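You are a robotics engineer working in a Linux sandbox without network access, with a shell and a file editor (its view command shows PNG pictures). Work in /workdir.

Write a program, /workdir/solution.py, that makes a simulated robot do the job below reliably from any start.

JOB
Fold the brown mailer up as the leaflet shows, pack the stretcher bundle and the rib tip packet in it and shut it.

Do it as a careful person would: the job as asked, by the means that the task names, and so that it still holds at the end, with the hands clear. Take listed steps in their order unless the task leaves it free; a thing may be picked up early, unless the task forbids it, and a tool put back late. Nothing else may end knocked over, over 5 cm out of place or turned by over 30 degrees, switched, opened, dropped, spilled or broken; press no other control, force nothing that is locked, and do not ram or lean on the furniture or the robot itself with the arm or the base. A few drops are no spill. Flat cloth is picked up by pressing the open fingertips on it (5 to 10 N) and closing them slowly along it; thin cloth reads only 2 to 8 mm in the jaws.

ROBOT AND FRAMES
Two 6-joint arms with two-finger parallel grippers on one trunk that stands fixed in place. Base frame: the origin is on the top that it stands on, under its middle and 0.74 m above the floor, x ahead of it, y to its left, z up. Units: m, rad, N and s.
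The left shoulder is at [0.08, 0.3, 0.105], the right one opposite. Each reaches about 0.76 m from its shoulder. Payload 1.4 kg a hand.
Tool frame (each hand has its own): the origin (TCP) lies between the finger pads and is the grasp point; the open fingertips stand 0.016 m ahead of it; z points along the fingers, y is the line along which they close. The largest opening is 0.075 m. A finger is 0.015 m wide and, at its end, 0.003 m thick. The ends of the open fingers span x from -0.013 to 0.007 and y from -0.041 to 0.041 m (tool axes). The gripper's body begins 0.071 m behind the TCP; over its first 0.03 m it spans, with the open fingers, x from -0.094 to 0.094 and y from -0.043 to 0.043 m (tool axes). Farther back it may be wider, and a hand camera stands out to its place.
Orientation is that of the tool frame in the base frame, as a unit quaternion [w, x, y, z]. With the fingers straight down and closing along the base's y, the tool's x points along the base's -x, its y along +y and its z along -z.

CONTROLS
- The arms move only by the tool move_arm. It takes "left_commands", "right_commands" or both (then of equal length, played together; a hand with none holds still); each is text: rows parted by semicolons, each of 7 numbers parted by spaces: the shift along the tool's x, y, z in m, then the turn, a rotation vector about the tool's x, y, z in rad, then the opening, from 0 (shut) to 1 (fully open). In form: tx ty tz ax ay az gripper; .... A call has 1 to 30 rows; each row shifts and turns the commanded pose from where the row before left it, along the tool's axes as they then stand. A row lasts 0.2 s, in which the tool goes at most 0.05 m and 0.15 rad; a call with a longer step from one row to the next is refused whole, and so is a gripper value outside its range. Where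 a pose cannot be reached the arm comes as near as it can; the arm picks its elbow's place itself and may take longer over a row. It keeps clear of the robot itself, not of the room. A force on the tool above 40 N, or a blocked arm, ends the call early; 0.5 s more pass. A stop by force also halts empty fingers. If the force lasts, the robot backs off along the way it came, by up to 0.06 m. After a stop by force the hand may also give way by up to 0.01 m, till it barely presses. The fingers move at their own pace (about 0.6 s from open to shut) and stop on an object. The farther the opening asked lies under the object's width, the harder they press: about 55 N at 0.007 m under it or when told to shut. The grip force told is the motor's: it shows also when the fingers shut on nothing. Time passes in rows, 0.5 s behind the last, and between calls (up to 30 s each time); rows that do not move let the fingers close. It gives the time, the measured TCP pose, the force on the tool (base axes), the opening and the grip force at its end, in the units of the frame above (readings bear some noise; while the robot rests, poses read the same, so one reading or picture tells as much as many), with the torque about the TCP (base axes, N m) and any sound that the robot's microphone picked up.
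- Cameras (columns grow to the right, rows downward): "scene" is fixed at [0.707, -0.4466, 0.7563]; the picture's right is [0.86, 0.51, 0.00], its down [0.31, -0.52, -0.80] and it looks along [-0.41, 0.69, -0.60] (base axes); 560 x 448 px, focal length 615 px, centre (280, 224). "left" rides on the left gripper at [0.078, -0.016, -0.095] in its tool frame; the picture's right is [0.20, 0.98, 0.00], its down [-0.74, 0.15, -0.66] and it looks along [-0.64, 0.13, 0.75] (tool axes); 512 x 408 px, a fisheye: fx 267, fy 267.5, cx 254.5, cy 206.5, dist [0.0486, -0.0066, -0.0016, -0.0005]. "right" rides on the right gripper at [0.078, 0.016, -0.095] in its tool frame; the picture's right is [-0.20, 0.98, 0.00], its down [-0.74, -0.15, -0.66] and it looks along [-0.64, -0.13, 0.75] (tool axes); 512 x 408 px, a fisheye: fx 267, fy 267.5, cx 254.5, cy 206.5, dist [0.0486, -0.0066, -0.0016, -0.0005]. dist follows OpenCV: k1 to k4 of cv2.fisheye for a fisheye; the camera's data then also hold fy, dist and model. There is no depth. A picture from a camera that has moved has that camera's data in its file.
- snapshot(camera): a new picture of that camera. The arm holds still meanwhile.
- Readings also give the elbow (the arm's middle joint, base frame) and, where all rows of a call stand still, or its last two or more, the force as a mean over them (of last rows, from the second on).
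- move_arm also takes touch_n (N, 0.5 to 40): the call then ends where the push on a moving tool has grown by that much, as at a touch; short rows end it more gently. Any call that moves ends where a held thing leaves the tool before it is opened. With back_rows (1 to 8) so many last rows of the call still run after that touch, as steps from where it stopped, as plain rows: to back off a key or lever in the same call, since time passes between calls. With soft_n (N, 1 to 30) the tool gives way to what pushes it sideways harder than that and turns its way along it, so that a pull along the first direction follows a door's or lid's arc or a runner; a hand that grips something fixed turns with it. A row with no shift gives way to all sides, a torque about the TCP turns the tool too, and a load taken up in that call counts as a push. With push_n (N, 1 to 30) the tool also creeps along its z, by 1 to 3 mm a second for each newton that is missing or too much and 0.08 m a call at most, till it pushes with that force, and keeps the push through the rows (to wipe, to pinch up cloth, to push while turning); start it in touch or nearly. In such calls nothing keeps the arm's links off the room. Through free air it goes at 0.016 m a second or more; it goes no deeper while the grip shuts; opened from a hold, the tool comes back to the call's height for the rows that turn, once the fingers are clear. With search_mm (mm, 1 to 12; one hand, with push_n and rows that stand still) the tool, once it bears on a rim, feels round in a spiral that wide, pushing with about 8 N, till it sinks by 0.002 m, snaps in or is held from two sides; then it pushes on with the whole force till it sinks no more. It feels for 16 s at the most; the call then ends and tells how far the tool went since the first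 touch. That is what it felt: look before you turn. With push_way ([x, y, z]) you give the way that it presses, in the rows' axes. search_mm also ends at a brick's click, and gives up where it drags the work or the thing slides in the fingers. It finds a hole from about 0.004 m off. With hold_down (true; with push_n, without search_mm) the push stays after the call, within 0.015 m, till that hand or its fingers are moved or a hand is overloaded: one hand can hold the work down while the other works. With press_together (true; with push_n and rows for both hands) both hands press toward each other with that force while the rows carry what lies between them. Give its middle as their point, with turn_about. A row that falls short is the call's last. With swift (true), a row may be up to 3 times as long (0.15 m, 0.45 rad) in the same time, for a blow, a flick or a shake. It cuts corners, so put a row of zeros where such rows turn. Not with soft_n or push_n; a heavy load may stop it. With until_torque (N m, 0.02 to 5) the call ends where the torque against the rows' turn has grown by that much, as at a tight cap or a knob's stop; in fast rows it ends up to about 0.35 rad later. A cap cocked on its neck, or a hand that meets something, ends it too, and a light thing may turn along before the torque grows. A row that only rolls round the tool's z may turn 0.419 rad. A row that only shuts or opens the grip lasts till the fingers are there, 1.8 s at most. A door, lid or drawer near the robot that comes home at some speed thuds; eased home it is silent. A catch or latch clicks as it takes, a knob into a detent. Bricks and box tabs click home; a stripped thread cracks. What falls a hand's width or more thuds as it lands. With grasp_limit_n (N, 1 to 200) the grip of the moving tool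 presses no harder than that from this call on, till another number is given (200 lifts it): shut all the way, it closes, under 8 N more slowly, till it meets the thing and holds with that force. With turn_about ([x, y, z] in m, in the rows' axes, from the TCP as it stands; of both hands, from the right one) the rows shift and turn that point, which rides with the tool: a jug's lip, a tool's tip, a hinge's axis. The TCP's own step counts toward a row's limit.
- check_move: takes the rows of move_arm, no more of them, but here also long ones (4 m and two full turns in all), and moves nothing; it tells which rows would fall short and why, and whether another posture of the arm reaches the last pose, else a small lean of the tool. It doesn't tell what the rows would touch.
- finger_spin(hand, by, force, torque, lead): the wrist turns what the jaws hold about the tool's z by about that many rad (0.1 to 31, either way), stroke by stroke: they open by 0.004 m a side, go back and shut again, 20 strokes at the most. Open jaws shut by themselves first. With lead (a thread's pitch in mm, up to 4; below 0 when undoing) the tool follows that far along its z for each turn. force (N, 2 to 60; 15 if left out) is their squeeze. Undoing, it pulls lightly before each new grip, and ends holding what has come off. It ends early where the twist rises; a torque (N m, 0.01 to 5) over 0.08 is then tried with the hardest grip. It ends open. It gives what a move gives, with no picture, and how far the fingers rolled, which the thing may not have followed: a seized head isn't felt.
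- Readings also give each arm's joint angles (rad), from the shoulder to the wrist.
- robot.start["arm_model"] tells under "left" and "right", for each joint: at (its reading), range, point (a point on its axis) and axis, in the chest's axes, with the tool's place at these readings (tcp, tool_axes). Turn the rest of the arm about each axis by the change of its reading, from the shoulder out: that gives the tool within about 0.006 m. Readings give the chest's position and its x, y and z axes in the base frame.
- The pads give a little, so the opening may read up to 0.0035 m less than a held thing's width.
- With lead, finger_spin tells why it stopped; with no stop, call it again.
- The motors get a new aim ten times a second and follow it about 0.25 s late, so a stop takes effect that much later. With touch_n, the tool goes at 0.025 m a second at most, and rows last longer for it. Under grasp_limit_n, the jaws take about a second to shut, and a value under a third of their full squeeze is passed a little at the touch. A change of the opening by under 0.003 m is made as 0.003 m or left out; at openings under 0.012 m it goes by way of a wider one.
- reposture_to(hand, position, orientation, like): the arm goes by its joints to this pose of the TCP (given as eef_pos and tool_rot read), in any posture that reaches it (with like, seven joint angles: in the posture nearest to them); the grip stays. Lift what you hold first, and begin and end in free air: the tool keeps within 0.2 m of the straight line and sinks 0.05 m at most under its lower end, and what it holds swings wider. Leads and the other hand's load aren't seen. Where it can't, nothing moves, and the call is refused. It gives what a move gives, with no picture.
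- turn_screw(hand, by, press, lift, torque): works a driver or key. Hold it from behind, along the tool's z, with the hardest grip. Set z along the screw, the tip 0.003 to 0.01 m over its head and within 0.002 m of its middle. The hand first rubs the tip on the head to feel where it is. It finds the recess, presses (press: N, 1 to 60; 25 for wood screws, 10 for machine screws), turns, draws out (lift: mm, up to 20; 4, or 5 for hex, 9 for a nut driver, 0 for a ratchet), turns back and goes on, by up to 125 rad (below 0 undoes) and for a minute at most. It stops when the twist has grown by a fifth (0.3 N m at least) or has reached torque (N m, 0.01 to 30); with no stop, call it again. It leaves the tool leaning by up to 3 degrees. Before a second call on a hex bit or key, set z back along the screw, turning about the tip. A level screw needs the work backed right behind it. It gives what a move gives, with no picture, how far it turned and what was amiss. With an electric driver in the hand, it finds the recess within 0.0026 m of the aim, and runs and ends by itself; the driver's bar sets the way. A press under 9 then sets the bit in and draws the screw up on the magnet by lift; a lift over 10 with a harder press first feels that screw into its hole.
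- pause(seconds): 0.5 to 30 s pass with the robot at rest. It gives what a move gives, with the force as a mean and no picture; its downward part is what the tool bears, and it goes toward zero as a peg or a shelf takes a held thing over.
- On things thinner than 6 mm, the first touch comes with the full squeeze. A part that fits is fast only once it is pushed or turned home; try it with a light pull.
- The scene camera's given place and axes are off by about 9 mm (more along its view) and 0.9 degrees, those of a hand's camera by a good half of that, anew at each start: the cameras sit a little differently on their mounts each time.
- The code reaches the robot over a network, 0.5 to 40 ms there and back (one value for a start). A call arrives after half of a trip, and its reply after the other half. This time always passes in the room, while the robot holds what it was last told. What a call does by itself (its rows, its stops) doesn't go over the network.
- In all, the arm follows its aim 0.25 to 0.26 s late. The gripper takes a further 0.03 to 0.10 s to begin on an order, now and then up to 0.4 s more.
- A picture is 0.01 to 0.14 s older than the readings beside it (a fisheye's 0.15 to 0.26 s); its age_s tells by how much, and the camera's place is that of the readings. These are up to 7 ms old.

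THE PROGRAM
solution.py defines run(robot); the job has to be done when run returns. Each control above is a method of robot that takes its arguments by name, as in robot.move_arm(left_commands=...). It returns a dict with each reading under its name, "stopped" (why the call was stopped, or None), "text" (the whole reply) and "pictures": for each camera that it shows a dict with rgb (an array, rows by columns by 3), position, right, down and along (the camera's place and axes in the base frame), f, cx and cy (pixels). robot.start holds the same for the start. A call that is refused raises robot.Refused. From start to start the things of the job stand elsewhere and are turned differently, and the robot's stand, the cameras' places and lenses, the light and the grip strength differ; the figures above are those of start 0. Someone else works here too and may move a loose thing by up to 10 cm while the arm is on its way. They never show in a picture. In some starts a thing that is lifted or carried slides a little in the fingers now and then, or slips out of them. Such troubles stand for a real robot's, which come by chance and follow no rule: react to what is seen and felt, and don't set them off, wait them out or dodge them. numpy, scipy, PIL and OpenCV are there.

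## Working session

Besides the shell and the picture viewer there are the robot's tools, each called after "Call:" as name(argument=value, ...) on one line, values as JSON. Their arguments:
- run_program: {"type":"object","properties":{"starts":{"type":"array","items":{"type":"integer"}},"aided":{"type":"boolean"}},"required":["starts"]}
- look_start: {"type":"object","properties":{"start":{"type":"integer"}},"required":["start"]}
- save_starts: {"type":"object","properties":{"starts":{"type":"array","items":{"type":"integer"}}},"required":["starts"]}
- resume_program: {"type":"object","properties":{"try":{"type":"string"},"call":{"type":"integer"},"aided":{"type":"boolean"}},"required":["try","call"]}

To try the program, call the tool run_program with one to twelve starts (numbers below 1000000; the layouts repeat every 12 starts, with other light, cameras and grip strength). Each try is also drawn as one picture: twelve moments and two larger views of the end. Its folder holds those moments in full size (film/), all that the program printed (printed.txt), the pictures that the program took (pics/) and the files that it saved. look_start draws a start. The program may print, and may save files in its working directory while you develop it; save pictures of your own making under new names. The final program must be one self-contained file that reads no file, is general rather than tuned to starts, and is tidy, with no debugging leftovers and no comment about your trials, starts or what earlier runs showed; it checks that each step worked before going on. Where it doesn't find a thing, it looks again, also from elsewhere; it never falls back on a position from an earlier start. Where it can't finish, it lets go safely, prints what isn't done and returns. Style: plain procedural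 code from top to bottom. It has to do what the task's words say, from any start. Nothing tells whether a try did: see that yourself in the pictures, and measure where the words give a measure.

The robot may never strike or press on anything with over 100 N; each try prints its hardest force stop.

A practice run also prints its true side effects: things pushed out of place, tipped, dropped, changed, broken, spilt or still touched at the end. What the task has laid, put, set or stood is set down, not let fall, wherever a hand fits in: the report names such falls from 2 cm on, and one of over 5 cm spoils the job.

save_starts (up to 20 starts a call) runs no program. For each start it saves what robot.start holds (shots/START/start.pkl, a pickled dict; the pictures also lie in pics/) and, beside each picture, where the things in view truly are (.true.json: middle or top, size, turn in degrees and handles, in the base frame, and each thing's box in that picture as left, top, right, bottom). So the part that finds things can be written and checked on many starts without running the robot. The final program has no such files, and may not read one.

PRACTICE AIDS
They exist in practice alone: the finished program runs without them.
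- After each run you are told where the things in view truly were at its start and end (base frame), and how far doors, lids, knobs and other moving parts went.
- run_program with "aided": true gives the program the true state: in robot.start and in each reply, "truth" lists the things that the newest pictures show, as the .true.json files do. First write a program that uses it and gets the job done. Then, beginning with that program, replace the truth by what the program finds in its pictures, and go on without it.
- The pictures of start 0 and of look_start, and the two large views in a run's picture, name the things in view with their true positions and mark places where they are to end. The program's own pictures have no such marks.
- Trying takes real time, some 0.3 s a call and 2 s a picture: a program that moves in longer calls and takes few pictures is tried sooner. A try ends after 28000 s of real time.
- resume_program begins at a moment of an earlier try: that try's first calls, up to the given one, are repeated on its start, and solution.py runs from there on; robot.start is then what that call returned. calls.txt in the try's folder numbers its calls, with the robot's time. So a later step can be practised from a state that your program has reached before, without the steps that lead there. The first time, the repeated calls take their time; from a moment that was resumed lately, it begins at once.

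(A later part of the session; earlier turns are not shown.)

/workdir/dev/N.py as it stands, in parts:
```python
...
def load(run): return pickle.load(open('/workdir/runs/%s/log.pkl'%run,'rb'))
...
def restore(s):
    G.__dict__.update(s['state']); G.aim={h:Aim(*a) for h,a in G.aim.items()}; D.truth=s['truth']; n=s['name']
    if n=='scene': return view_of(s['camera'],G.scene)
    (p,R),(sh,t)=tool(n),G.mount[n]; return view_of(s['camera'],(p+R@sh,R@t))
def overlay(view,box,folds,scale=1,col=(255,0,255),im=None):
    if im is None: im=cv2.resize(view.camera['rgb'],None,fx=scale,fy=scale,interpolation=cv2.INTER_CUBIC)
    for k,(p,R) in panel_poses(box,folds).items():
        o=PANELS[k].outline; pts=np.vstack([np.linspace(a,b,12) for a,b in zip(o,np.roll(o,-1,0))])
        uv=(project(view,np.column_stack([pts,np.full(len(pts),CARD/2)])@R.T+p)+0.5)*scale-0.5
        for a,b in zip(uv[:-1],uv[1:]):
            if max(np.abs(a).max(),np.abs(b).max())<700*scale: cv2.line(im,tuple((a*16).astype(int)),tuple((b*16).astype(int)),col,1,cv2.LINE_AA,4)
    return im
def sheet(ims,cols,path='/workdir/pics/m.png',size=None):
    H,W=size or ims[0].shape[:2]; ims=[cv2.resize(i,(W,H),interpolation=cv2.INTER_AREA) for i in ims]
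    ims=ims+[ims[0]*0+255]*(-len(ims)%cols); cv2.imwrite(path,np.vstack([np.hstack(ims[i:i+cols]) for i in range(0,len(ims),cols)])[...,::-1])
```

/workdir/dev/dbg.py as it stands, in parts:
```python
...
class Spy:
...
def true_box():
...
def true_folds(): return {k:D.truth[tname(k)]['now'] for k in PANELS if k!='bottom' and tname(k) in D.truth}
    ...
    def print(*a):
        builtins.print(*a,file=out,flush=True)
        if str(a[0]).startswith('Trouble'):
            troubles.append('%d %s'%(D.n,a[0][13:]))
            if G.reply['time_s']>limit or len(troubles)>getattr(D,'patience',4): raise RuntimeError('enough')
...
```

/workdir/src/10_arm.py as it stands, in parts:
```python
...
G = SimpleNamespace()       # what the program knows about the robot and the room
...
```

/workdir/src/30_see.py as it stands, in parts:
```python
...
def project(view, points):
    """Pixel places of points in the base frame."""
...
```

```bash
cd /workdir/runs; for s in 30 31; do echo "#### $s"; cut -c1-220 073_start$s/log.txt | grep -v "^  File\|^    [a-z~^ ]\|^$" | head -75; done
```

```text
#### 30
   est err mm [-1.7 -1.6  0. ] deg [ 0.   0.  -0.4]
edge 0.358 right [[1.2, -0.5, 1.3, -1.9, 0.6, -1.1], [-0.6, 0.8, 0.3, 1.3, 0.8, -1.0]]
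51 == start done t=107 box 211,125,0 th 6 |
drag 0.107 52.6
54 pressed box 211,125,0 th 6 | | l tip [-77  24   3] err [ 7 -6  1] 3deg w0.0 | r tip [   5 -201    1] err [ 4 -1 -2] 1deg w0.0
   63 S 256/289 m0.01 moved 39 err [ 0 -2  0] -1.6 
drag 0.039 17.4
66 pressed box 283,160,0 th -28 | | l tip [-84  77   1] err [ 1  2 -2] 1deg w0.0 | r tip [   2 -202    3] err [ 2 -2  0] 1deg w0.0
   75 S 254/309 m0.01 moved 7 err [ 1 -2  0] -1.6 
drag 0.007 3.4
   77 R 133/152 m0.01 moved 2 err [0 0 0] -1.2  dq [-0.1  0.1  0.  -0.  -0.  -0.6]
78 before pinch box 312,147,0 th -42 | | r tip [86 66  7] err [ 1 -2  5] 1deg w34.0
   place [0. 0. 0.] 0 0
81 fold box 291,136,4 th -1 pitch -3 roll 0 |fw=143 bw=4 Lfe=-11 Rfe=-11 | r tip [-36  42  26] err [9 1 8] 2deg w2.5
82 held box 290,135,0 th -1 |fw=148 Lfe=-28 Rfe=-28 | r tip [34 61 18] err [ 6 -6  0] 2deg w2.3
   87 S 351/424 m0.01 moved 4 err [ 2 -1  0] -0.7 Lfe+14 Rfe+14
87 == 0 the front wall done t=233 box 274,141,0 th 0 |fw=87 Lfe=-14 Rfe=-14?
   89 L 116/144 m0.01 moved 3 err [-1  0  0] -0.4 Lfe+14 Rfe+14 dq [-0.   0.1 -0.  -0.1  0.1  0. ]
90 before pinch box 274,141,0 th 0 | | l tip [58 -3 35] err [2 1 4] 1deg w38.0
   place [0. 0. 0.] 0 0
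   place [0. 0. 0.] 0 0
92 raised box 311,151,55 th 13 pitch -0 roll -22 |Lbe=3 Low=11 Lwt=6 Liw=5 | l tip [93 33 85] err [ 1  5 -5] 2deg w2.5
   93 S 345/389 m0.00 moved 14 err [-3  2 -7] -1.3 Lfe+14 Low+4 Rfe+14
   tight route right -8 [[113.0, 50.0], [20.0, 22.0]]
   96 R 260/303 m0.00 moved 10 err [-1  7  1] -2.1 Lfe+14 Rfe+14 dq [ 0.  0.  0.  0. -0.  0.]
97 before pinch box 319,160,53 th 11 pitch 0 roll -21 | | r tip [ -94 -109   -3] err [-4 -1 -5] 1deg w37.4
99 down box 301,133,0 th 8 |bw=49 Rbe=2 Rlw=4 | r tip [-108 -112  -60] err [-1  3 11] 3deg w2.5 | l tip [ 40 -19 -32] err [10  5  4] 3deg w2.5
105 fold box 291,129,0 th 10 |bw=143 l=3 lt=-3 Rbe=-13 Rlw=-3 | r tip [ -13 -104   28] err [9 4 9] 5deg w3.2
   111 S 283/362 m0.01 moved 7 err [0 0 0] -0.9 Lfe+14 Rfe+13
111 == 1 the back wall done t=303 box 286,131,0 th 10 |fw=88 bw=74 lt=-3 Lfe=-14 Rfe=-13? Rlw=2?
   place [0. 0. 0.] 0 0
   113 L 88/142 m0.02 moved 6 err [5 2 0] -3.5 fw+7 Lfe+14 Rfe+13 dq [0.  0.2 0.2 0.  0.2 0.1]
114 before pinch box 286,131,0 th 10 | | l tip [53 43 36] err [2 0 4] 1deg w37.6
   117 S 248/311 m0.01 moved 12 err [ 0 -1  0] -0.9 Lfe+14 Rfe+13
   119 R 249/295 m0.01 moved 9 err [-4  7  0] -0.2 fw-15 Lfe+14 Rfe+13 dq [-0.1 -0.1 -0.1 -0.1 -0.2  0.5]
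120 at ear box 272,92,0 th 11 |fw=91 bw=70 | r tip [  85 -133   34] err [2 0 6] 1deg w0.0
121 ear box 281,93,0 th 13 |Rfe=172 | r tip [ 60 -65  36] err [ 7 -1  8] 3deg w0.0
   124 R 45/67 m0.02 moved 11 err [-8 -3  0] 0.1 fw-16 bw+4 Lfe+14 dq [ 0.1  0.   0.  -0.1 -0.4 -0.8]
125 at ear box 280,93,0 th 13 |Rfe=92 | r tip [ -86 -138   24] err [-3 -4  1] 1deg w0.0
126 ear box 278,93,0 th 12 |bw=45 Rbe=172 | r tip [-69 -67  24] err [-16  -2   1] 5deg w0.0
   129 S 240/320 m0.01 moved 5 err [0 0 0] -0.8 fw-16 Lfe+14
   130 S 240/322 m0.01 moved 0 err [0 0 0] -0.8 fw-16 Lfe+14
130 == 2 the right ears done t=351 box 278,92,0 th 12 |fw=92 bw=54 lt=-3? Lfe=-14 Rfe=92 Rbe=89 Rlw=2?
   place [0. 0. 0.] 0 0
   132 S 243/323 m0.01 moved 17 err [ 1 -1  0] -0.3 Lfe+14
   134 R 132/166 m0.02 moved 6 err [-5  0  0] 0.3 Lfe+14 dq [-0.1 -0.3 -0.2 -0.2 -0.5 -0.1]
135 rolled box 277,95,38 th 12 pitch -0 roll -14 |Low=3 Lwt=8 Liw=4 | l tip [59 56 61] err [ 4 -1  2] 1deg w2.5
137 level box 274,93,0 th 12 |fw=89 Row=12 Rwt=8 Riw=7 | r tip [   7 -198   15] err [ 1 -1 -3] 1deg w0.0 | l tip [56 47 35] err [1 4 3] 0deg w2.7
138 curl box 274,93,0 th 12 |bw=56 Rbe=97 Row=90 Rwt=63 Riw=12 | r tip [  5 -90  64] err [-1 -6  1] 1deg w49.6
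   141 S 266/347 m0.01 moved 5 err [0 0 0] -0.7 Lfe+14
141 == 3 the right flap done t=378 box 274,93,0 th 12 |fw=89 bw=57 lt=-3? Lfe=-14 Rfe=92 Rbe=89 Row=48 Rwt=31? Rlw=2?
   place [0. 0. 0.] 0 0
   143 S 242/275 m0.01 moved 10 err [1 0 0] -0.6 bw-6 Lfe+14
   148 S 301/357 m0.01 moved 2 err [1 1 0] -0.4 bw-7 Lfe+14
   150 L 181/192 m0.01 moved 4 err [ 0 -3  0] -0.5 Lfe+14 dq [-0.  -0.1 -0.1 -0.1 -0.4 -0.2]
151 before pinch box 288,31,0 th -25 | | l tip [-74 116  30] err [-1  1  1] 1deg w37.6
153 square box 288,31,0 th -25 |bw=87 | l tip [-56 116  34] err [-2  1 -1] 1deg w2.1
   154 S 275/348 m0.01 moved 5 err [1 1 0] -0.2 Lfe+14
   156 R 178/210 m0.02 moved 5 err [-4  2  0] -0.3 Lfe+14 dq [-0.1 -0.1 -0.2 -0.3 -0.1  0.5]
157 over box 289,31,0 th -25 |Row=90 Rwt=40 Riw=3 | r tip [  4 -99  80] err [3 1 3] 1deg w62.6
158 astride box 287,31,0 th -26 |Rwt=99 Riw=40 | r tip [  3 -85  35] err [1 0 8] 1deg w34.9
159 follow [0. 0. 0.] box 287,31,0 th -26 | | r tip [  3 -85  35] err [1 0 8] 1deg w34.9
160 follow [-0.6  0.9 -3.5] box 287,31,0 th -26 |Rwt=92 Riw=70 | r tip [  2 -92  30] err [0 0 4] 1deg w20.2
161 follow [-0.8  1.3 -5.2] box 288,31,0 th -26 |Rbe=91 Rwt=78 Riw=90 | r tip [  3 -94  30] err [0 2 3] 1deg w16.0
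162 squeezed box 288,31,0 th -26 | | r tip [  3 -94  30] err [0 2 3] 1deg w15.8
164 rubbed box 288,31,0 th -26 | | r tip [  3 -97  25] err [ 0 -1 -2] 1deg w16.0
  ! 166 stopped stopped in row 1 (right hand): the held thing left the tool; the commanded pose is now the measured one
  ! 167 heard click, click
167 eased box 286,30,0 th -27 |fw=86 Rfe=90 Rwt=81 Riw=99 | r tip [   3 -100   29] err [ 0 -4  2] 1deg w9.2
168 opened box 286,30,0 th -27 | | r tip [   4 -101   28] err [ 1 -5  1] 1deg w22.1
   174 S 257/337 m0.02 moved 6 err [ 1 -1  0] 0.3 Lfe+14
174 == 4 the right side wall done t=440 box 287,30,0 th -27 |fw=88? bw=87? lt=-3? Lfe=-14? Rfe=90? Rbe=90? Row=90? Rwt=82? Riw=98? Rlw=2?
   place [0. 0. 0.] 0 0
   176 R 232/283 m0.01 moved 9 err [-6  5  0] 1.4 Lfe+14 dq [ 0.1 -0.  -0.  -0.1 -0.3 -0.1]
177 before pinch box 287,30,0 th -27 | | r tip [ 59 -40  35] err [4 3 3] 2deg w38.0
#### 31
   est err mm [-14.2  -1.3   0. ] deg [0.  0.  0.7]
edge 0.343 right [[-0.8, 0.3, 1.1, 2.6, 0.5, 1.7], [1.4, 0.2, 0.5, 1.1, 1.8, -1.0]]
47 == start done t=102 box 165,128,0 th 23 |
drag 0.138 69.7
50 pressed box 165,128,0 th 23 | | l tip [-80  23   4] err [ 4 -7  2] 2deg w0.0 | r tip [   4 -204    3] err [ 4 -4  0] 2deg w0.0
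   59 S 332/367 m0.02 moved 30 err [0 0 0] 0.2 
drag 0.08 40.2
62 pressed box 224,153,0 th -6 | | l tip [-77 -35   4] err [ 8 -4  1] 2deg w0.0 | r tip [   3 -207    3] err [ 3 -6  0] 3deg w0.0
   71 S 339/379 m0.01 moved 33 err [-1  0  0] 0.9 
drag 0.033 16.9
74 pressed box 291,171,0 th -30 | | l tip [-84  75   2] err [ 1  0 -1] 0deg w0.0 | r tip [   4 -201    3] err [3 0 0] 1deg w0.0
   83 S 341/382 m0.01 moved 6 err [-1  0  0] 0.2 
drag 0.006 3.2
   85 R 112/139 m0.01 moved 0 err [-1  1  0] 1.7  dq [-0.  -0.1 -0.  -0.2 -0.  -0.6]
86 before pinch box 304,146,0 th -43 | | r tip [85 63  7] err [ 0 -4  5] 1deg w34.0
   place [0. 0. 0.] 0 0
89 fold box 291,135,4 th -2 pitch -4 roll 0 |fw=143 bw=4 Lfe=-11 Rfe=-11 | r tip [-27  50  24] err [9 1 6] 2deg w2.2
90 held box 289,134,0 th -3 |fw=148 Lfe=-28 Rfe=-28 | r tip [35 61 17] err [ 7 -6 -1] 2deg w2.1
   95 S 189/299 m0.04 moved 7 err [ 8 -1  0] -1.9 Lfe+14 Rfe+14
95 == 0 the front wall done t=256 box 279,140,0 th -1 |fw=88 Lfe=-14 Rfe=-14?
   97 L 114/128 m0.01 moved 7 err [ 1 -2  0] -0.8 Lfe+14 Rfe+14 dq [-0.   0.1 -0.  -0.1  0.1 -0.2]
98 before pinch box 279,140,0 th -1 | | l tip [55 -3 36] err [0 1 5] 1deg w37.9
   place [0. 0. 0.] 0 0
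   place [0. 0. 0.] 0 0
100 raised box 311,149,52 th 10 pitch 1 roll -22 |Lbe=6 Low=13 Lwt=5 Liw=4 | l tip [84 35 87] err [ 1  2 -2] 2deg w2.4
   101 S 332/377 m0.01 moved 8 err [2 1 1] 0.3 Lfe+14 Low-34 Rfe+14
   tight route right -9 [[113.0, 49.0], [20.0, 26.0]]
   104 R 240/295 m0.08 moved 57 err [57 16  5] 19.5 bw+6 Lfe+14 Low-34 Rfe+14 dq [ 0.   0.  -0.   0.  -0.1 -0.1]
Trouble with the back wall: the mailer is not where it should be.
104 FAILED box 311,149,52 th 11 pitch 1 roll -22 |fw=90 Lfe=-14 Lbe=6 Low=13 Lwt=5? Liw=4? Rfe=-14 | l tip [-1 -5 31] err [ 2  2 -2] 1deg w2.4 | r tip [-208  -93   25] err [ 3 -2  0] 1deg w37.2
   114 S 157/229 m0.03 moved 72 err [11 13  0] 4.6 bw-4 Lfe+14 Low-21 Rfe+14
   116 L 107/124 m0.01 moved 21 err [ 4 -7  0] -1.0 Lfe+14 Low-21 Rfe+14 dq [ 0.1 -0.1 -0.1 -0.6  0.1 -0.6]
117 before pinch box 313,147,0 th 11 | | l tip [59 -6 37] err [ 3 -1  6] 1deg w37.4
   place [0. 0. 0.] 0 0
   place [0. 0. 0.] 0 0
119 raised box 312,156,50 th 11 pitch 2 roll -22 |Lbe=7 Low=15 Lwt=5 Liw=3 | l tip [58 23 89] err [6 3 0] 2deg w2.4
   120 S 298/331 m0.00 moved 20 err [-2  5 -5] 0.3 Lfe+15 Rfe+14
   tight route right -7 [[113.0, 49.0], [20.0, 33.0]]
   123 R 357/436 m0.03 moved 23 err [  1 -16   5] 1.4 bw+3 Lfe+15 Rfe+13 dq [ 0.   0.   0.   0.  -0.1  0.1]
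124 before pinch box 312,156,50 th 11 pitch 2 roll -22 |Lfe=-15 | r tip [ -91 -110    0] err [-1 -1 -4] 1deg w37.2
126 down box 294,140,0 th 8 |bw=50 l=-56 Low=3 Rlw=12 | r tip [-108  -98  -69] err [ 0 -4 -3] 2deg w2.2 | l tip [ 36  -8 -22] err [7 0 6] 2deg w2.4
132 fold box 305,144,6 th 2 pitch 7 roll 1 |bw=142 l=-35 Rbe=-10 | r tip [ -17 -108   32] err [ 5  0 13] 3deg w2.2
   138 S 242/339 m0.02 moved 19 err [3 2 0] 0.1 bw-16 l+32 Lfe+14 Rfe+13
138 == 1 the back wall done t=379 box 294,141,0 th 4 |fw=88 bw=71 l=-32 Lfe=-14 Low=2 Rfe=-13? Rlw=6?
   place [0. 0. 0.] 0 0
   140 L 57/104 m0.05 moved 9 err [ 8 -4  0] -1.3 bw-16 l+32 Lfe+14 Rfe+13 dq [-0.   0.1  0.1 -0.3  0.3 -0. ]
141 before pinch box 294,141,0 th 4 | | l tip [59 44 35] err [3 1 3] 1deg w37.4
   144 S 219/274 m0.02 moved 15 err [1 2 0] 0.5 bw-14 l+31 Lfe+14 Rfe+13
   146 R 80/130 m0.04 moved 3 err [2 5 0] -0.3 fw-21 bw-14 l+31 Lfe+14 Rfe+13 dq [ 0.   0.1  0.1  0.3  0.3 -0.2]
147 at ear box 271,98,0 th 9 |fw=91 bw=68 | r tip [  87 -135   35] err [ 1 -2  7] 1deg w0.0
148 ear box 282,100,0 th 13 |Rfe=172 | r tip [ 61 -70  31] err [ 5 -6  3] 2deg w0.0
   151 R 31/51 m0.06 moved 8 err [-1 -1  0] 0.2 fw-22 bw-8 l+31 Lfe+14 dq [ 0.   0.1  0.1 -0.  -0.1  0.1]
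152 at ear box 281,100,0 th 13 |Rfe=92 | r tip [ -93 -138   25] err [-3 -4  2] 0deg w0.0
153 ear box 277,100,0 th 11 |bw=41 Rbe=167 | r tip [-77 -69  25] err [-17  -5   2] 5deg w0.0
   156 S 210/340 m0.02 moved 8 err [4 7 0] -1.0 fw-21 bw-28 l+31 Lfe+14
   157 S 222/347 m0.02 moved 5 err [ 2 11  0] -0.5 fw-21 bw-28 l+31 Lfe+14 Rbe+3
157 == 2 the right ears done t=425 box 277,100,0 th 11 |fw=92 bw=52 l=-31 Lfe=-14 Low=2 Rfe=92 Rbe=87 Rlw=6?
   place [0. 0. 0.] 0 0
   159 S 236/316 m0.01 moved 25 err [-1 14  0] -0.1 bw-32 l+31 Lfe+14
   161 R 113/147 m0.01 moved 7 err [-1  8  0] 0.3 bw-32 l+31 Lfe+14 dq [ 0.  -0.1 -0.1 -0.1  0.4  0.1]
162 rolled box 273,111,38 th 10 pitch 0 roll -14 |fw=89 Lwt=8 Liw=3 | l tip [60 53 64] err [ 5 -4  5] 1deg w2.5
164 level box 268,114,0 th 10 |Row=9 Rwt=6 Riw=6 | r tip [   8 -199   17] err [ 3 -2 -1] 1deg w0.0 | l tip [54 46 35] err [-1  4  2] 1deg w2.5
165 curl box 268,114,0 th 10 |Rbe=94 Row=90 Rwt=47 Riw=13 | r tip [  5 -85  70] err [-1 -1  6] 1deg w49.8
   168 S 247/365 m0.01 moved 22 err [-1 14  0] -0.8 bw-33 l+31 Lfe+14 Row-9
168 == 3 the right flap done t=452 box 268,113,0 th 10 |fw=88 bw=54 l=-31 Lfe=-14 Low=2 Rfe=92 Rbe=87 Row=47 Rwt=25 Rlw=6?
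   place [0. 0. 0.] 0 0
   170 S 301/342 m0.01 moved 12 err [3 3 0] 0.0 bw-31 l+31 Lfe+14
   175 S 332/417 m0.01 moved 1 err [4 4 0] 0.2 bw-31 l+31 Lfe+14
  ! 176 left hand out of reach, approached as far as the arm can row 13 (row 13: the arm would meet the robot's body; short by 0.007 m and 0.035 rad)
Trouble with the right side wall: a move ended early: row 13 (row 13: the arm would meet the robot's body; short by 0.007 m and 0.035 rad).
176 FAILED box 285,40,0 th -26 |fw=88 bw=56 l=-31 Lfe=-14 Low=2 Rfe=92? Rbe=86 Row=47? Rwt=25? Rlw=6? | l tip [-126  165   37] err [0 0 0] 0deg w37.2 | r tip [ 200 -527  116] err [0 0 0] 0deg w62.0
  ! 178 left hand out of reach, approached as far as the arm can row 2 (row 2: the arm would meet the robot's body; short by 0.02 m and 0.0 rad)
The left hand could not draw back: a move ended early: row 2 (row 2: the arm would meet the robot's body; short by 0.02 m and 0.0 rad)
   180 S 337/420 m0.00 moved 0 err [4 4 0] 0.1 bw-31 l+31 Lfe+14
   place [0. 0. 0.] 0 0
```

```bash
cd /workdir/runs; for s in 29 34; do echo "#### $s"; cut -c1-200 073_start$s/log.txt | grep -v "^  File\|^    [a-z~^ ]\|^$\|place\|^drag\|pressed" | sed 's/ dq.*//; s/ Lfe+1.//; s/ Rfe+1.//' | awk -v s=$s '(s==29 && /== 4/) || (s==34 && /== 0/) {p=1} p' | head -42; done
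```

```text
#### 29
213 == 4 the right side wall done t=522 box 276,36,0 th -28 |fw=88? bw=87? Lfe=-13 Rfe=90? Rbe=90? Row=90? Rwt=84? Riw=95?
   215 R 172/268 m0.02 moved 9 err [1 8 0] 0.2 Row+10
216 before pinch box 276,36,0 th -28 | | r tip [ 61 -42  37] err [4 1 5] 1deg w38.0
   219 S 249/326 m0.01 moved 6 err [ 1 -4  0] 1.0 Row+10
   221 L 175/227 m0.00 moved 2 err [ 0 -1  0] 0.0 Row+10
222 at ear box 221,-31,0 th -16 |fw=90 | l tip [ 81 136  30] err [4 2 2] 1deg w0.0
223 ear box 229,-34,0 th -18 |Lfe=172 | l tip [58 65 33] err [11  1  4] 4deg w0.0
   226 L 55/88 m0.01 moved 4 err [-4  2  0] 0.0 Row+10
227 at ear box 228,-35,0 th -17 |Lfe=91 | l tip [-75 141  22] err [2 7 0] 1deg w0.0
228 ear box 222,-37,0 th -14 |bw=89 Lbe=172 | l tip [-58  67  20] err [-11   3  -4] 4deg w0.0
   231 S 312/366 m0.00 moved 6 err [-1 -2  0] 0.7 Row+10
   232 S 315/366 m0.00 moved 0 err [-1 -2  0] 0.7 Row+10
232 == 5 the left ears done t=568 box 224,-36,0 th -15 |fw=90 bw=89 Lfe=72 Lbe=90 Rfe=90? Rbe=90 Row=90 Rwt=84 Riw=95
   234 S 313/366 m0.00 moved 11 err [ 0 -2  0] 0.6 Row+10
   236 L 170/215 m0.01 moved 3 err [-1 -5  0] 0.9 Row+10
237 rolled box 222,-47,30 th -14 pitch 2 roll 16 | | r tip [ 59 -51  51] err [4 4 3] 1deg w2.3
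239 level box 223,-43,3 th -14 pitch 1 roll 1 |Low=10 Lwt=7 Liw=6 | l tip [  6 199  11] err [ 0  2 -7] 1deg w0.0 | r tip [ 57 -39  34] err [2 4 2] 2deg w2.3
240 curl box 222,-44,0 th -14 |Lfe=86 Lwt=130 | l tip [ 2 89 55] err [-3  5 -8] 2deg w50.2
   243 S 322/384 m0.01 moved 3 err [1 1 0] 0.6 Lwt-42 Row+10
Trouble with the left flap: the fold of the left outer has not held.
243 FAILED box 222,-44,0 th -14 |fw=88 bw=89 Lfe=86 Lbe=90 Low=4 Lwt=72? Rfe=90 Rbe=90 Row=90 Rwt=84 Riw=95 | l tip [-116  546  116] err [-1 -5  1] 1deg w62.2 | r tip [ 55 -38  34] err [1 3 2] 1deg w2
   249 S 365/447 m0.01 moved 1 err [1 1 0] 0.2 Lwt-42 Row+10
   251 R 175/242 m0.03 moved 4 err [2 5 0] 1.6 Lwt-42 Row+10
252 before pinch box 222,-44,0 th -14 | | r tip [ 57 -41  36] err [3 2 4] 1deg w37.4
   255 S 334/398 m0.01 moved 8 err [2 0 0] 1.0 Lwt-42 Row+10
   257 L 131/163 m0.08 moved 8 err [-3 -6  0] 1.4 Lwt-42 Row+10
258 rolled box 217,-50,30 th -15 pitch 1 roll 17 | | r tip [ 59 -52  50] err [4 3 3] 1deg w2.3
260 level box 218,-45,3 th -15 pitch 1 roll 1 | | l tip [  5 200  15] err [-1  3 -3] 1deg w0.0 | r tip [ 56 -40  34] err [1 3 2] 1deg w2.3
261 curl box 218,-46,2 th -15 |Low=8 Lwt=129 Liw=6 | l tip [ 2 89 60] err [-4  5 -3] 1deg w50.2
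   264 S 340/396 m0.01 moved 4 err [2 1 0] 0.6 Lwt-44 Row+10
Trouble with the left flap: the fold of the left outer has not held.
264 FAILED box 218,-47,0 th -15 |fw=89 bw=89 Lfe=86 Lbe=90 Low=4 Lwt=74? Rfe=90 Rbe=90 Row=90 Rwt=84 Riw=95 | l tip [-123  547  117] err [ 1 -4  2] 1deg w62.2 | r tip [ 54 -38  33] err [1 2 1] 1deg w2
   270 S 374/442 m0.00 moved 2 err [1 0 0] 0.4 Lwt-44 Row+10
   272 R 184/250 m0.03 moved 3 err [2 3 0] 1.6 Lwt-44 Row+10
273 before pinch box 218,-47,0 th -15 | | r tip [ 56 -41  37] err [2 2 5] 1deg w37.4
   276 S 326/392 m0.01 moved 9 err [ 3 -1  0] 0.6 Lwt-44 Row+10
   278 L 185/221 m0.01 moved 4 err [ 0 -4  0] 1.3 Lwt-44 Row+10
279 rolled box 217,-48,30 th -15 pitch 1 roll 16 | | r tip [ 58 -53  50] err [3 2 3] 1deg w2.3
281 level box 217,-43,2 th -15 pitch 1 roll 1 | | l tip [  5 200  14] err [-1  3 -4] 1deg w0.0 | r tip [ 56 -41  34] err [1 2 2] 1deg w2.3
282 curl box 217,-44,0 th -15 |Low=9 Lwt=130 Liw=6 | l tip [ 2 88 60] err [-4  4 -3] 1deg w50.2
   285 S 329/390 m0.01 moved 3 err [ 1 -1  0] 0.7 Lwt-46 Row+10
Trouble with the left flap: the fold of the left outer has not held.
#### 34
98 == 0 the front wall done t=253 box 279,-151,0 th 0 |fw=89? Lfe=-14? Rfe=-14
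   100 R 127/155 m0.01 moved 2 err [-1  2  0] 0.4
101 before pinch box 279,-151,0 th 0 | | r tip [59  4 35] err [ 3 -1  4] 1deg w37.9
103 raised box 312,-161,55 th -12 pitch 1 roll 22 |Rbe=4 Row=12 Rwt=6 | r tip [ 89 -33  87] err [ 2 -3 -3] 2deg w2.4
   104 S 181/234 m0.01 moved 8 err [ 0  2 -3] 0.7 Row-5
   tight route left -8 [[113.0, 38.0], [20.0, 26.0]]
   107 L 198/276 m0.00 moved 5 err [-1  0  2] 1.3
108 before pinch box 315,-165,54 th -11 pitch 0 roll 22 |Riw=5? | l tip [-94 108  -4] err [-3  0 -5] 1deg w37.4
110 down box 304,-156,7 th -4 pitch -0 roll 3 |l=18 lt=-22 Lbe=-4 Llw=38 Row=4 | l tip [-123   74  -82] err [-10  16 -28] 29deg w15.4 | r tip [ 45   5 -20] err [10 15  2] 5deg w2.7
  ! 115 stopped stopped in row 7 (left hand): the held thing left the tool; the commanded pose is now the measured one
117 fold box 331,-180,0 th -9 |l=6 lt=-8 Llw=32 | l tip [-50 127   1] err [-27  18 -18] 11deg w0.0
Trouble with the back wall: the left hand has no hold of the card.
117 FAILED box 331,-180,0 th -9 |fw=88 l=6 lt=-8 Lfe=-13 Llw=32 Rfe=-14? Rbe=4? Row=4? | l tip [-50 127   1] err [-27  18 -18] 11deg w0.0 | r tip [ -60 -340  115] err [0 2 0] 0deg w33.8
   123 S 365/435 m0.01 moved 46 err [1 0 0] -0.1 Llw-32
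   125 R 92/136 m0.01 moved 7 err [-5 -3  0] -0.9 fw-8 Llw-32
126 before pinch box 333,-163,0 th -12 | | r tip [62  2 35] err [ 3 -2  5] 1deg w37.6
128 raised box 315,-153,56 th -11 pitch -0 roll 22 |fw=81 Rbe=2 Row=11 Rwt=5 Riw=4 | r tip [47 -6 85] err [ 5 -2 -4] 2deg w2.2
   129 S 177/209 m0.02 moved 11 err [ 0  3 -3] -0.4 Llw-32 Row-4
   tight route left -10 [[113.0, 38.0], [20.0, 17.0]]
   132 L 157/190 m0.02 moved 24 err [ -7 -20  -6] -2.7 bw+4 Llw-32
133 before pinch box 315,-154,55 th -10 pitch -1 roll 22 |Lbe=-5 Llw=63 | l tip [-91 110   4] err [-1  1  0] 0deg w37.0
135 down box 292,-159,4 th 3 pitch -0 roll 2 |bw=51 l=-63 Lbe=2 Llw=65 Row=3 | l tip [-119   65  -41] err [-1  0  6] 2deg w2.4 | r tip [ 41  14 -20] err [2 8 3] 3deg w2.2
141 fold box 296,-164,6 th 3 pitch 6 roll 0 |bw=143 l=-113 Lbe=-12 Llw=42 | l tip [-21 107  27] err [ 2 -1  8] 4deg w2.9
  ! 145 heard thud
   146 S NOT FOUND 0/1 m1.00 0/1 m1.00 0/1 m0.60 0/1 m1.00 0/1 m0.60
146 == 1 the back wall done t=385 box 588,-41,0 th -26 |fw=81? bw=66? l=-69? lt=2? Lfe=-13? Lbe=4? Llw=24? Rfe=-14? Row=2?
   148 R NOT FOUND 0/1 m0.83 0/1 m0.83 0/1 m0.49
   149 S NOT FOUND 0/1 m1.00 0/1 m1.00 0/1 m0.15 0/1 m1.00 0/1 m0.15
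Trouble with the left ears: the mailer is not where it should be.
149 FAILED box 588,-41,0 th -26 |fw=81? bw=66? l=-69? lt=2? Lfe=-13? Lbe=4? Llw=24? Rfe=-14? Row=2? | l tip [-34 695 116] err [-1  0  1] 1deg w33.3 | r tip [ 73 -86  84] err [ 4 -3 -4] 1deg w37.2
  ! 152 right hand out of reach, approached as far as the arm can row 2 (row 2: joint 4 at its end (1 is at the shoulder); short by 0.011 m and 0.0 rad)
The right hand could not draw back: a move ended early: row 2 (row 2: joint 4 at its end (1 is at the shoulder); short by 0.011 m and 0.0 rad)
   153 S NOT FOUND 0/1 m1.00 0/1 m1.00 0/1 m0.15 0/1 m1.00 0/1 m0.15
   155 L NOT FOUND 0/1 m1.00 0/1 m1.00 0/1 m1.00
  ! 157 right hand out of reach, approached as far as the arm can row 1 (row 1: joint 4 at its end (1 is at the shoulder); short by 0.013 m and 0.017 rad)
~~~~^^^^^^^^^^^^^^^^^^^^^^^^^^^^^^^^^^^^^^^^^^^^^^^^^^^^^^^^^^^^^^^^^^^^^^^^^^^^^^^^^^^^^^^^^^^
<run_path>.Failed: a move ended early: row 1 (row 1: joint 4 at its end (1 is at the shoulder); short by 0.013 m and 0.017 rad)
157 FAILED box 588,-41,0 th -26 |fw=81? bw=66? l=-69? lt=2? Lfe=-13? Lbe=4? Llw=24? Rfe=-14? Row=2? | l tip [-32 693 115] err [ 1 -2  0] 0deg w75.0 | r tip [  74 -100   88] err [0 0 0] 0deg w75.0
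```

```bash
cd /workdir/runs; for s in 24 26 27 29 32 33 35; do echo "#### $s"; cut -c1-200 073_start$s/log.txt | sed 's/ dq.*//; s/ Lfe+1.//; s/ Rfe+1.//; s/ box [-0-9,]* th [-0-9]*//; s/ [0-9]*deg//g' | awk '/== 3/ {p=1} p; /opened/ && p {exit}' | grep -v "place\|before pinch\| S [0-9]\| L [0-9]\|follow .0. 0. 0.\|stopped in row"; done
```

```text
#### 24
137 == 3 the right flap done t=376 |fw=88 bw=57 Lfe=-13 Rfe=92 Rbe=90 Row=48 Rwt=27?
149 square |fw=88 bw=87 | l tip [-56 117  33] err [-2  2 -2] w2.0
   152 R 173/215 m0.02 moved 6 err [ 5  6 -2] 1.3
153 over |Row=90 Rwt=39 Riw=4 | r tip [   5 -100   80] err [3 0 3] w61.8
154 astride |Lbe=-2 Rwt=99 Riw=37 | r tip [  3 -88  38] err [ 0 -3 10] w35.1
156 follow [-0.6  1.5 -4.6] |Riw=61 | r tip [  2 -95  31] err [-1 -3  4] w22.3
157 follow [-0.6  2.2 -6.6] |Rfe=90 Rwt=70 Riw=110 | r tip [   2 -101   31] err [-1 -4  4] w8.7
158 squeezed | | r tip [   2 -100   31] err [-1 -4  4] w8.7
  ! 160 heard click, click
160 rubbed |Rwt=80 Riw=100 | r tip [   3 -103   24] err [ 0 -7 -3] w9.3
162 eased |fw=86 | r tip [   3 -100   28] err [ 0 -4  1] w10.4
163 opened | | r tip [   3 -102   28] err [ 0 -6  1] w22.3
#### 26
174 == 3 the right flap done t=477 |fw=89 bw=57 lt=-22? Lfe=-13 Rfe=92 Rbe=89 Row=48 Rwt=28?
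186 square |bw=87 | l tip [-54 118  34] err [ 0  3 -1] w1.9
   189 R 188/243 m0.02 moved 5 err [10  3 -3] 1.9 lt+22
190 over |Row=90 Rwt=38 Riw=3 | r tip [   3 -100   80] err [2 1 3] w61.9
191 astride |Lbe=-3 Rwt=99 Riw=40 | r tip [  0 -84  35] err [-3  1  7] w35.0
193 follow [ 0.1  0.1 -2.8] |Riw=61 | r tip [  0 -92  31] err [-3  0  5] w21.6
194 follow [ 0.3  0.1 -4.6] |Rfe=90 Rwt=70 Riw=110 | r tip [  2 -97  31] err [-1 -1  4] w8.4
195 squeezed | | r tip [  2 -97  31] err [-1 -1  4] w8.4
  ! 197 heard click, click
197 rubbed |Rwt=81 Riw=100 | r tip [  2 -99  24] err [-1 -3 -3] w9.4
199 eased |fw=87 | r tip [  3 -96  29] err [0 0 2] w10.3
200 opened | | r tip [  3 -98  28] err [ 0 -2  1] w22.3
#### 27
166 == 3 the right flap done t=439 |fw=89 bw=57 Lfe=-12 Rfe=92 Rbe=88 Row=47 Rwt=28?
178 square |bw=88 | l tip [-56 118  33] err [-2  3 -1] w2.2
   181 R 172/194 m0.03 moved 2 err [2 1 0] 1.6
182 over |Row=89 Rwt=35 | r tip [   5 -102   80] err [ 3 -2  3] w61.9
183 astride |Lbe=-2 Rbe=90 Row=90 Rwt=99 Riw=38 | r tip [  3 -81  36] err [0 4 9] w35.3
186 follow [-0.7  0.4 -3.6] |Rfe=90 Riw=60 | r tip [  2 -88  33] err [0 3 7] w21.1
187 follow [-1.   0.6 -6.7] |Rwt=92 Riw=69 | r tip [  3 -89  33] err [0 6 6] w18.5
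188 squeezed | | r tip [  3 -89  33] err [0 6 6] w18.5
190 rubbed |fw=88 Rwt=96 Riw=66 | r tip [  2 -92  26] err [-1  3 -1] w19.3
192 eased |Rwt=91 Riw=71 | r tip [  3 -90  32] err [0 6 5] w18.2
193 opened |fw=84 Riw=67 | r tip [  4 -89  30] err [1 7 3] w22.7
#### 29
176 == 3 the right flap done t=452 |fw=89 bw=57 Lfe=-13 Rfe=92 Rbe=89 Row=48 Rwt=28?
188 square |bw=87 | l tip [-55 118  32] err [ 0  3 -3] w2.1
   191 R 174/227 m0.03 moved 3 err [-1  2 -2] 0.9
192 over |Row=90 Rwt=37 Riw=3 | r tip [  4 -99  81] err [2 1 4] w61.9
193 astride |Lbe=-3 Rwt=99 Riw=41 | r tip [  1 -84  36] err [-2  1  9] w34.2
195 follow [-0.3  0.5 -3.8] |Riw=61 | r tip [  1 -91  34] err [-2  1  8] w21.0
196 follow [-0.4  0.9 -6.9] |Rbe=90 Rwt=80 Riw=87 | r tip [  1 -93  34] err [-1  3  7] w15.8
197 squeezed |Riw=89 | r tip [  1 -93  34] err [-2  3  7] w15.5
199 rubbed |fw=84 | r tip [  0 -96  25] err [-3  0 -2] w16.8
202 eased |fw=82 Rfe=90 Rwt=76 Riw=103 | r tip [  3 -97  27] err [ 0 -1  0] w10.5
203 opened | | r tip [  2 -99  27] err [-1 -3  0] w22.3
#### 32
163 == 3 the right flap done t=432 |fw=88 bw=57 lt=-4? Lfe=-13 Rfe=92 Rbe=89 Row=48 Rwt=27?
175 square |bw=88 | l tip [-57 118  32] err [-3  3 -3] w1.9
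   178 R 175/229 m0.02 moved 4 err [7 5 0] 2.9
179 over |Row=90 Rwt=39 Riw=4 | r tip [  3 -98  81] err [2 2 4] w61.9
180 astride |Rwt=100 Riw=37 | r tip [  1 -86  38] err [-2  0 11] w35.4
183 follow [-0.3  0.9 -4.4] |fw=86 Lbe=-2 Rwt=96 Riw=64 | r tip [  1 -93  31] err [-2 -1  5] w22.1
184 follow [-0.4  1.4 -6.5] |Rfe=90 Rwt=71 Riw=109 | r tip [  1 -99  31] err [-2 -3  4] w8.5
185 squeezed | | r tip [  1 -99  31] err [-2 -3  4] w8.5
  ! 187 heard click, click
187 rubbed |fw=84 Rwt=82 Riw=98 | r tip [   2 -101   23] err [-1 -5 -4] w9.3
189 eased | | r tip [  2 -98  29] err [-1 -2  2] w10.7
190 opened | | r tip [   1 -100   28] err [-2 -4  1] w22.6
#### 33
154 == 3 the right flap done t=408 |fw=89 bw=57 Lfe=-13 Rfe=92 Rbe=88 Row=47 Rwt=25?
166 square |bw=87 | l tip [-56 117  33] err [-1  2 -2] w2.0
   169 R 161/206 m0.02 moved 3 err [ 3  5 -2] 1.6
170 over |Rbe=90 Row=90 Rwt=39 Riw=5 | r tip [   5 -100   79] err [4 0 2] w61.9
171 astride |Lbe=-2 Rwt=99 Riw=38 | r tip [  2 -86  36] err [ 0 -1  9] w35.1
173 follow [-0.4  1.  -3.8] |Riw=61 | r tip [  2 -94  31] err [-1 -1  5] w21.1
174 follow [-0.6  1.7 -6.2] |Rwt=81 Riw=85 | r tip [  3 -95  32] err [0 1 5] w16.4
175 squeezed |Riw=88 | r tip [  2 -95  32] err [0 1 5] w15.8
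177 rubbed |Rwt=79 | r tip [  2 -99  26] err [-1 -3 -1] w16.4
  ! 179 right hand out of reach, approached as far as the arm can row 1 (row 1: the arm can't take that pose from this posture; short by 0.0 m and 0.07 rad)
180 eased |fw=86 Rfe=90 Rwt=70 Riw=108 | r tip [   4 -100   30] err [ 1 -3  3] w11.0
  ! 181 right hand out of reach, approached as far as the arm can row 1 (row 1: the arm can't take that pose from this posture; short by 0.0 m and 0.052 rad)
Trouble with the right side wall: a move ended early: row 1 (row 1: the arm can't take that pose from this posture; short by 0.0 m and 0.052 rad).
181 FAILED |fw=85 bw=87? Lfe=-13? Lbe=-2 Rfe=90 Rbe=90 Row=90 Rwt=70 Riw=108 | l tip [-56 111  33] err [ 0  3 -2] w2.2 | r tip [   3 -100   31] err [0 0 0] w22.9
195 square | | l tip [-56 117  33] err [-2  2 -2] w2.0
   198 R 192/213 m0.06 moved 2 err [1 1 0] 1.2 Rwt-40 Riw-108
199 over | | r tip [  5 -98  80] err [3 2 3] w61.7
200 astride |fw=84 | r tip [  5 -85  30] err [2 1 3] w34.7
202 follow [-0.5  0.5 -1.4] |fw=81 Riw=93 | r tip [  4 -91  27] err [1 1 1] w22.0
203 follow [-0.8  0.7 -2. ] |Riw=111 | r tip [  3 -96  28] err [0 0 1] w8.5
204 squeezed | | r tip [  3 -96  28] err [0 0 1] w8.5
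206 rubbed | | r tip [  5 -99  23] err [ 2 -3 -4] w9.0
208 eased |Riw=109 | r tip [  3 -96  28] err [0 0 1] w10.6
209 opened |Riw=101 | r tip [  4 -96  28] err [1 0 1] w22.7
#### 35
169 == 3 the right flap done t=439 |fw=89 bw=57 Lfe=-13 Rfe=92 Rbe=88 Row=47 Rwt=23?
180 square |bw=87 | l tip [-56 118  32] err [-2  3 -3] w2.2
   183 R 168/208 m0.02 moved 6 err [ 1  7 -2] 0.9
184 over |Rbe=90 Row=90 Rwt=38 Riw=5 | r tip [   2 -101   80] err [1 0 3] w61.9
185 astride |Rwt=100 Riw=38 | r tip [  0 -87  38] err [-3 -2 11] w35.3
187 follow [-0.1  1.  -4.1] |fw=87 Rwt=94 Riw=67 | r tip [  0 -94  31] err [-2 -2  5] w22.1
188 follow [ 0.1  1.5 -6.2] |Rwt=75 Riw=94 | r tip [  1 -96  32] err [-2 -1  4] w15.1
189 squeezed |Rbe=92 Riw=96 | r tip [  1 -97  32] err [-2 -1  4] w14.6
191 rubbed |Rwt=74 | r tip [   1 -100   25] err [-2 -4 -2] w14.8
193 eased |Riw=99 | r tip [  1 -98  31] err [-1 -2  4] w14.0
194 opened |fw=84 Rfe=89 Rbe=89 Row=89 Rwt=76 Riw=87 | r tip [  5 -96  28] err [2 0 1] w23.0
```

```bash
cd /workdir
cd dev; cat > z1.py <<'E'
from N import *
for s,n in ((24,158),(26,195),(32,185),(27,188),(29,197),(30,162),(33,175),(35,189)):
    L=load('073_start%d'%s)
    r=[l for l in L['log'] if l['n']==n][0]['r']
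    print(s,r['right_gripper_force'],r['right_width'],r['right_contact_force'])
ims=[]
for s in (24,28,26,32):
    L=load('073_start%d'%s); sh=[x for x in L['shots'] if x['name']=='scene'][2]; v=restore(sh)
    im=cv2.resize(v.camera['rgb'],None,fx=1.5,fy=1.5,interpolation=cv2.INTER_CUBIC)
    pts=np.array([(G.edge,y,0) for y in np.linspace(-.6,.8,40)])
    for u in (project(v,pts)+.5)*1.5-.5: cv2.circle(im,tuple(np.int32(u)),2,(255,0,255),-1)
    ims.append(im); print(s,G.edge,v.p.round(3))
sheet(ims,2)
E
python3 z1.py
```

```text
24 54.7 0.0087 [1.5, -3.9, 8.1]
26 59.2 0.0084 [-0.4, -1.5, 7.1]
32 58.7 0.0085 [-0.6, -4.1, 9.4]
27 49.5 0.0185 [2.0, -1.1, 9.1]
29 50.4 0.0155 [1.5, -1.6, 8.9]
30 39.5 0.0158 [2.1, -3.7, 6.0]
33 46.7 0.0158 [1.6, -4.3, 7.9]
35 41.1 0.0146 [1.6, -3.4, 7.4]
24 0.4125000000000005 [ 0.947 -0.585  1.019]
28 0.34750000000000053 [0.449 0.921 0.731]
26 0.35750000000000054 [0.564 0.865 0.743]
32 0.4000000000000005 [ 0.463 -0.462  0.847]
```

View /workdir/pics/m.png

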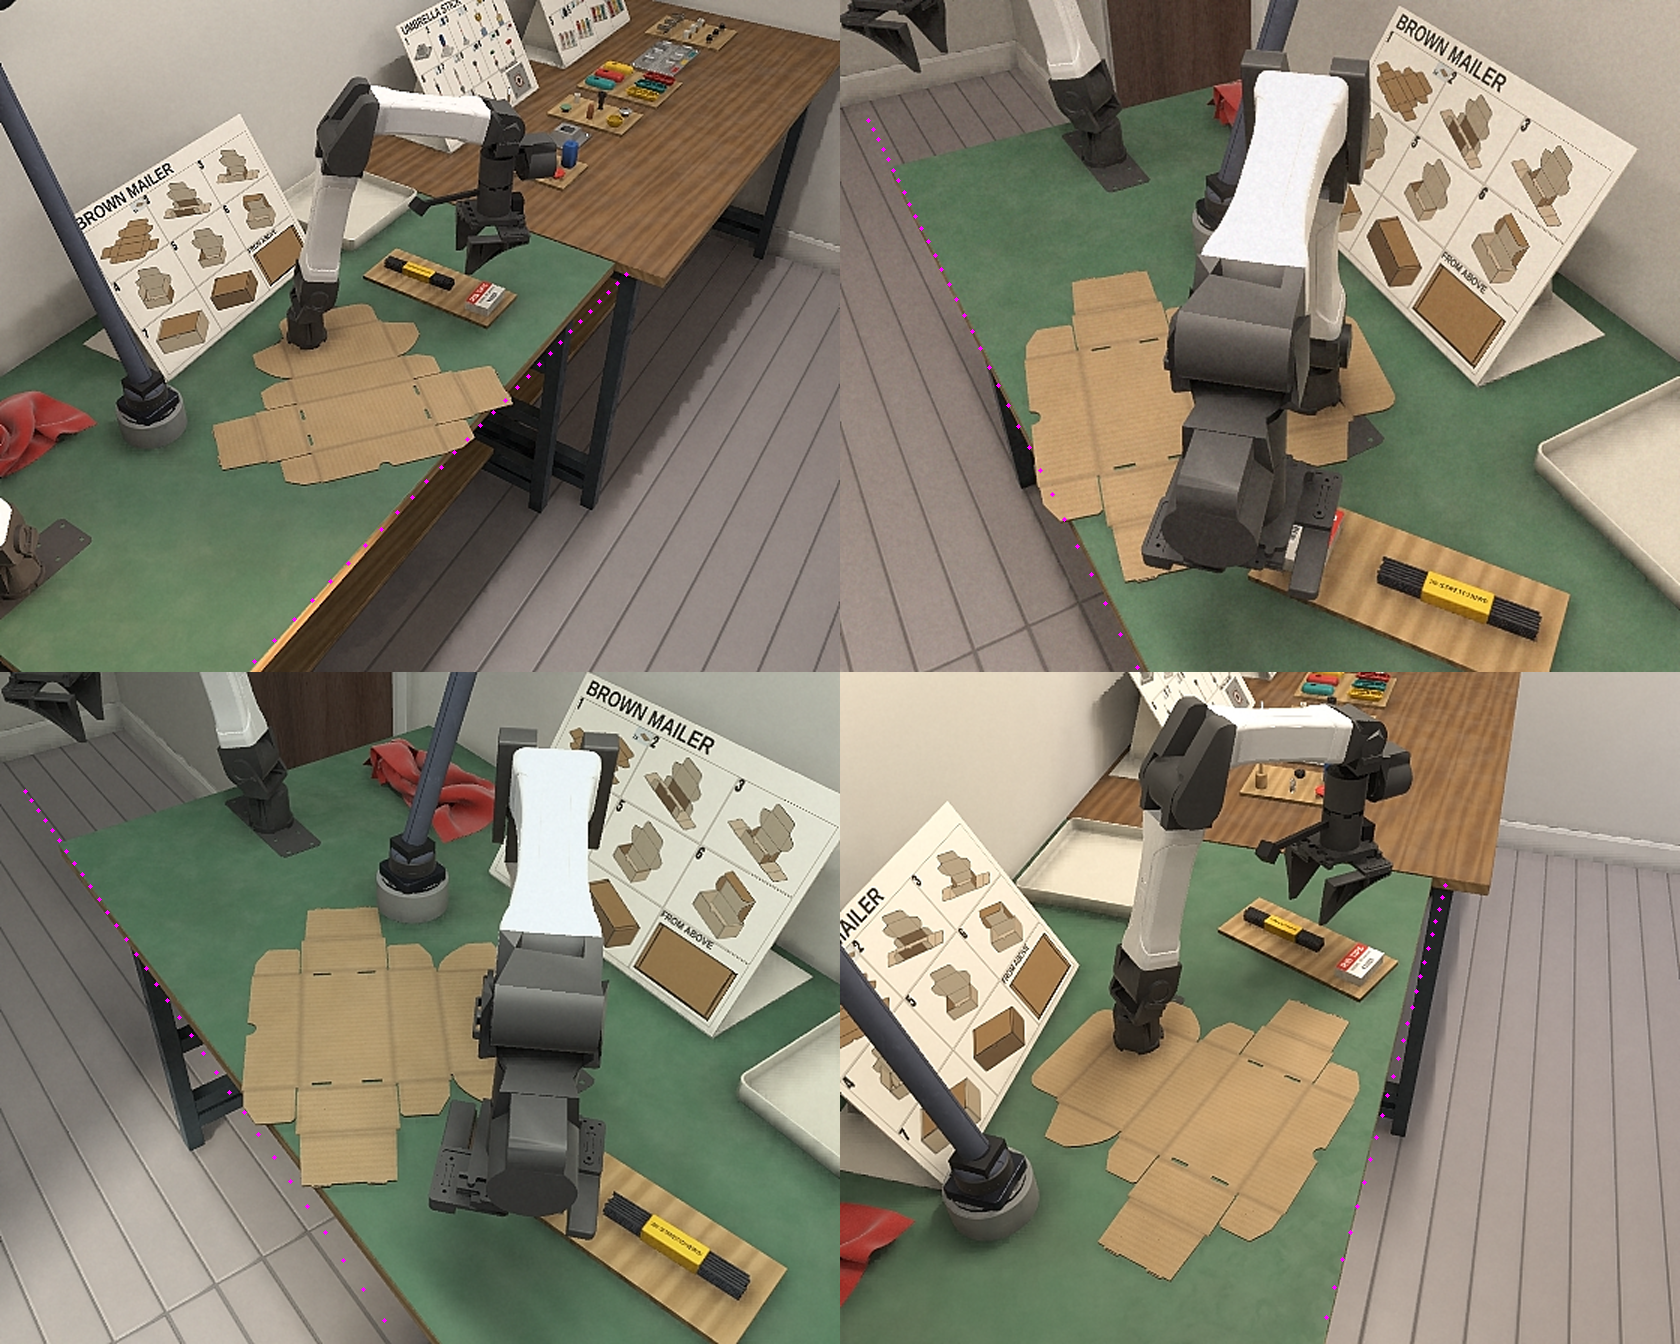

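```bash
cd /workdir
ls runs/073_start34/film runs/073_start34 | head -40; cd dev; cat > z1.py <<'E'
from N import *
L=load('073_start34'); ims=[]
for n in (104,107,123,132):
    sh=[x for x in L['shots'] if x['n']==n][0]; v=restore(sh); ims.append(overlay(v,true_box(),true_folds(),1.5))
sheet(ims,2,size=(612,768))
for l in L['log']:
    if 108<=l['n']<=111: r=l['r']; print(l['n'],{k:r[k] for k in ('left_contact_force','left_width','right_contact_force','left_moment')})
E
python3 z1.py
```

```text
runs/073_start34:
calls.txt
film
film.png
log.pkl
log.txt
pics
printed.txt
s146.pkl
s50.pkl
s98.pkl
solution.py

runs/073_start34/film:
00_0s.png
01_26s.png
02_58s.png
03_92s.png
04_108s.png
05_131s.png
06_160s.png
07_195s.png
08_253s.png
09_298s.png
10_376s.png
11_413s.png
108 {'left_contact_force': [-3.2, 4.4, 2.0], 'left_width': 0.0374, 'right_contact_force': [3.1, -0.4, 1.0], 'left_moment': [0.06, 0.1, -0.03]}
109 {'left_contact_force': [-1.0, 2.6, 1.8], 'left_width': 0.0019, 'right_contact_force': [2.3, 0.3, 1.1], 'left_moment': [0.06, 0.09, -0.09]}
110 {'left_contact_force': [-12.1, 16.1, 6.0], 'left_width': 0.0154, 'right_contact_force': [0.6, 1.8, 3.2], 'left_moment': [-0.4, -4.77, -2.59]}
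111 {'left_contact_force': [-10.9, 16.2, 11.9], 'left_width': 0.0156, 'right_contact_force': [1.6, 1.9, 1.7], 'left_moment': [-0.4, -4.53, -2.75]}
```

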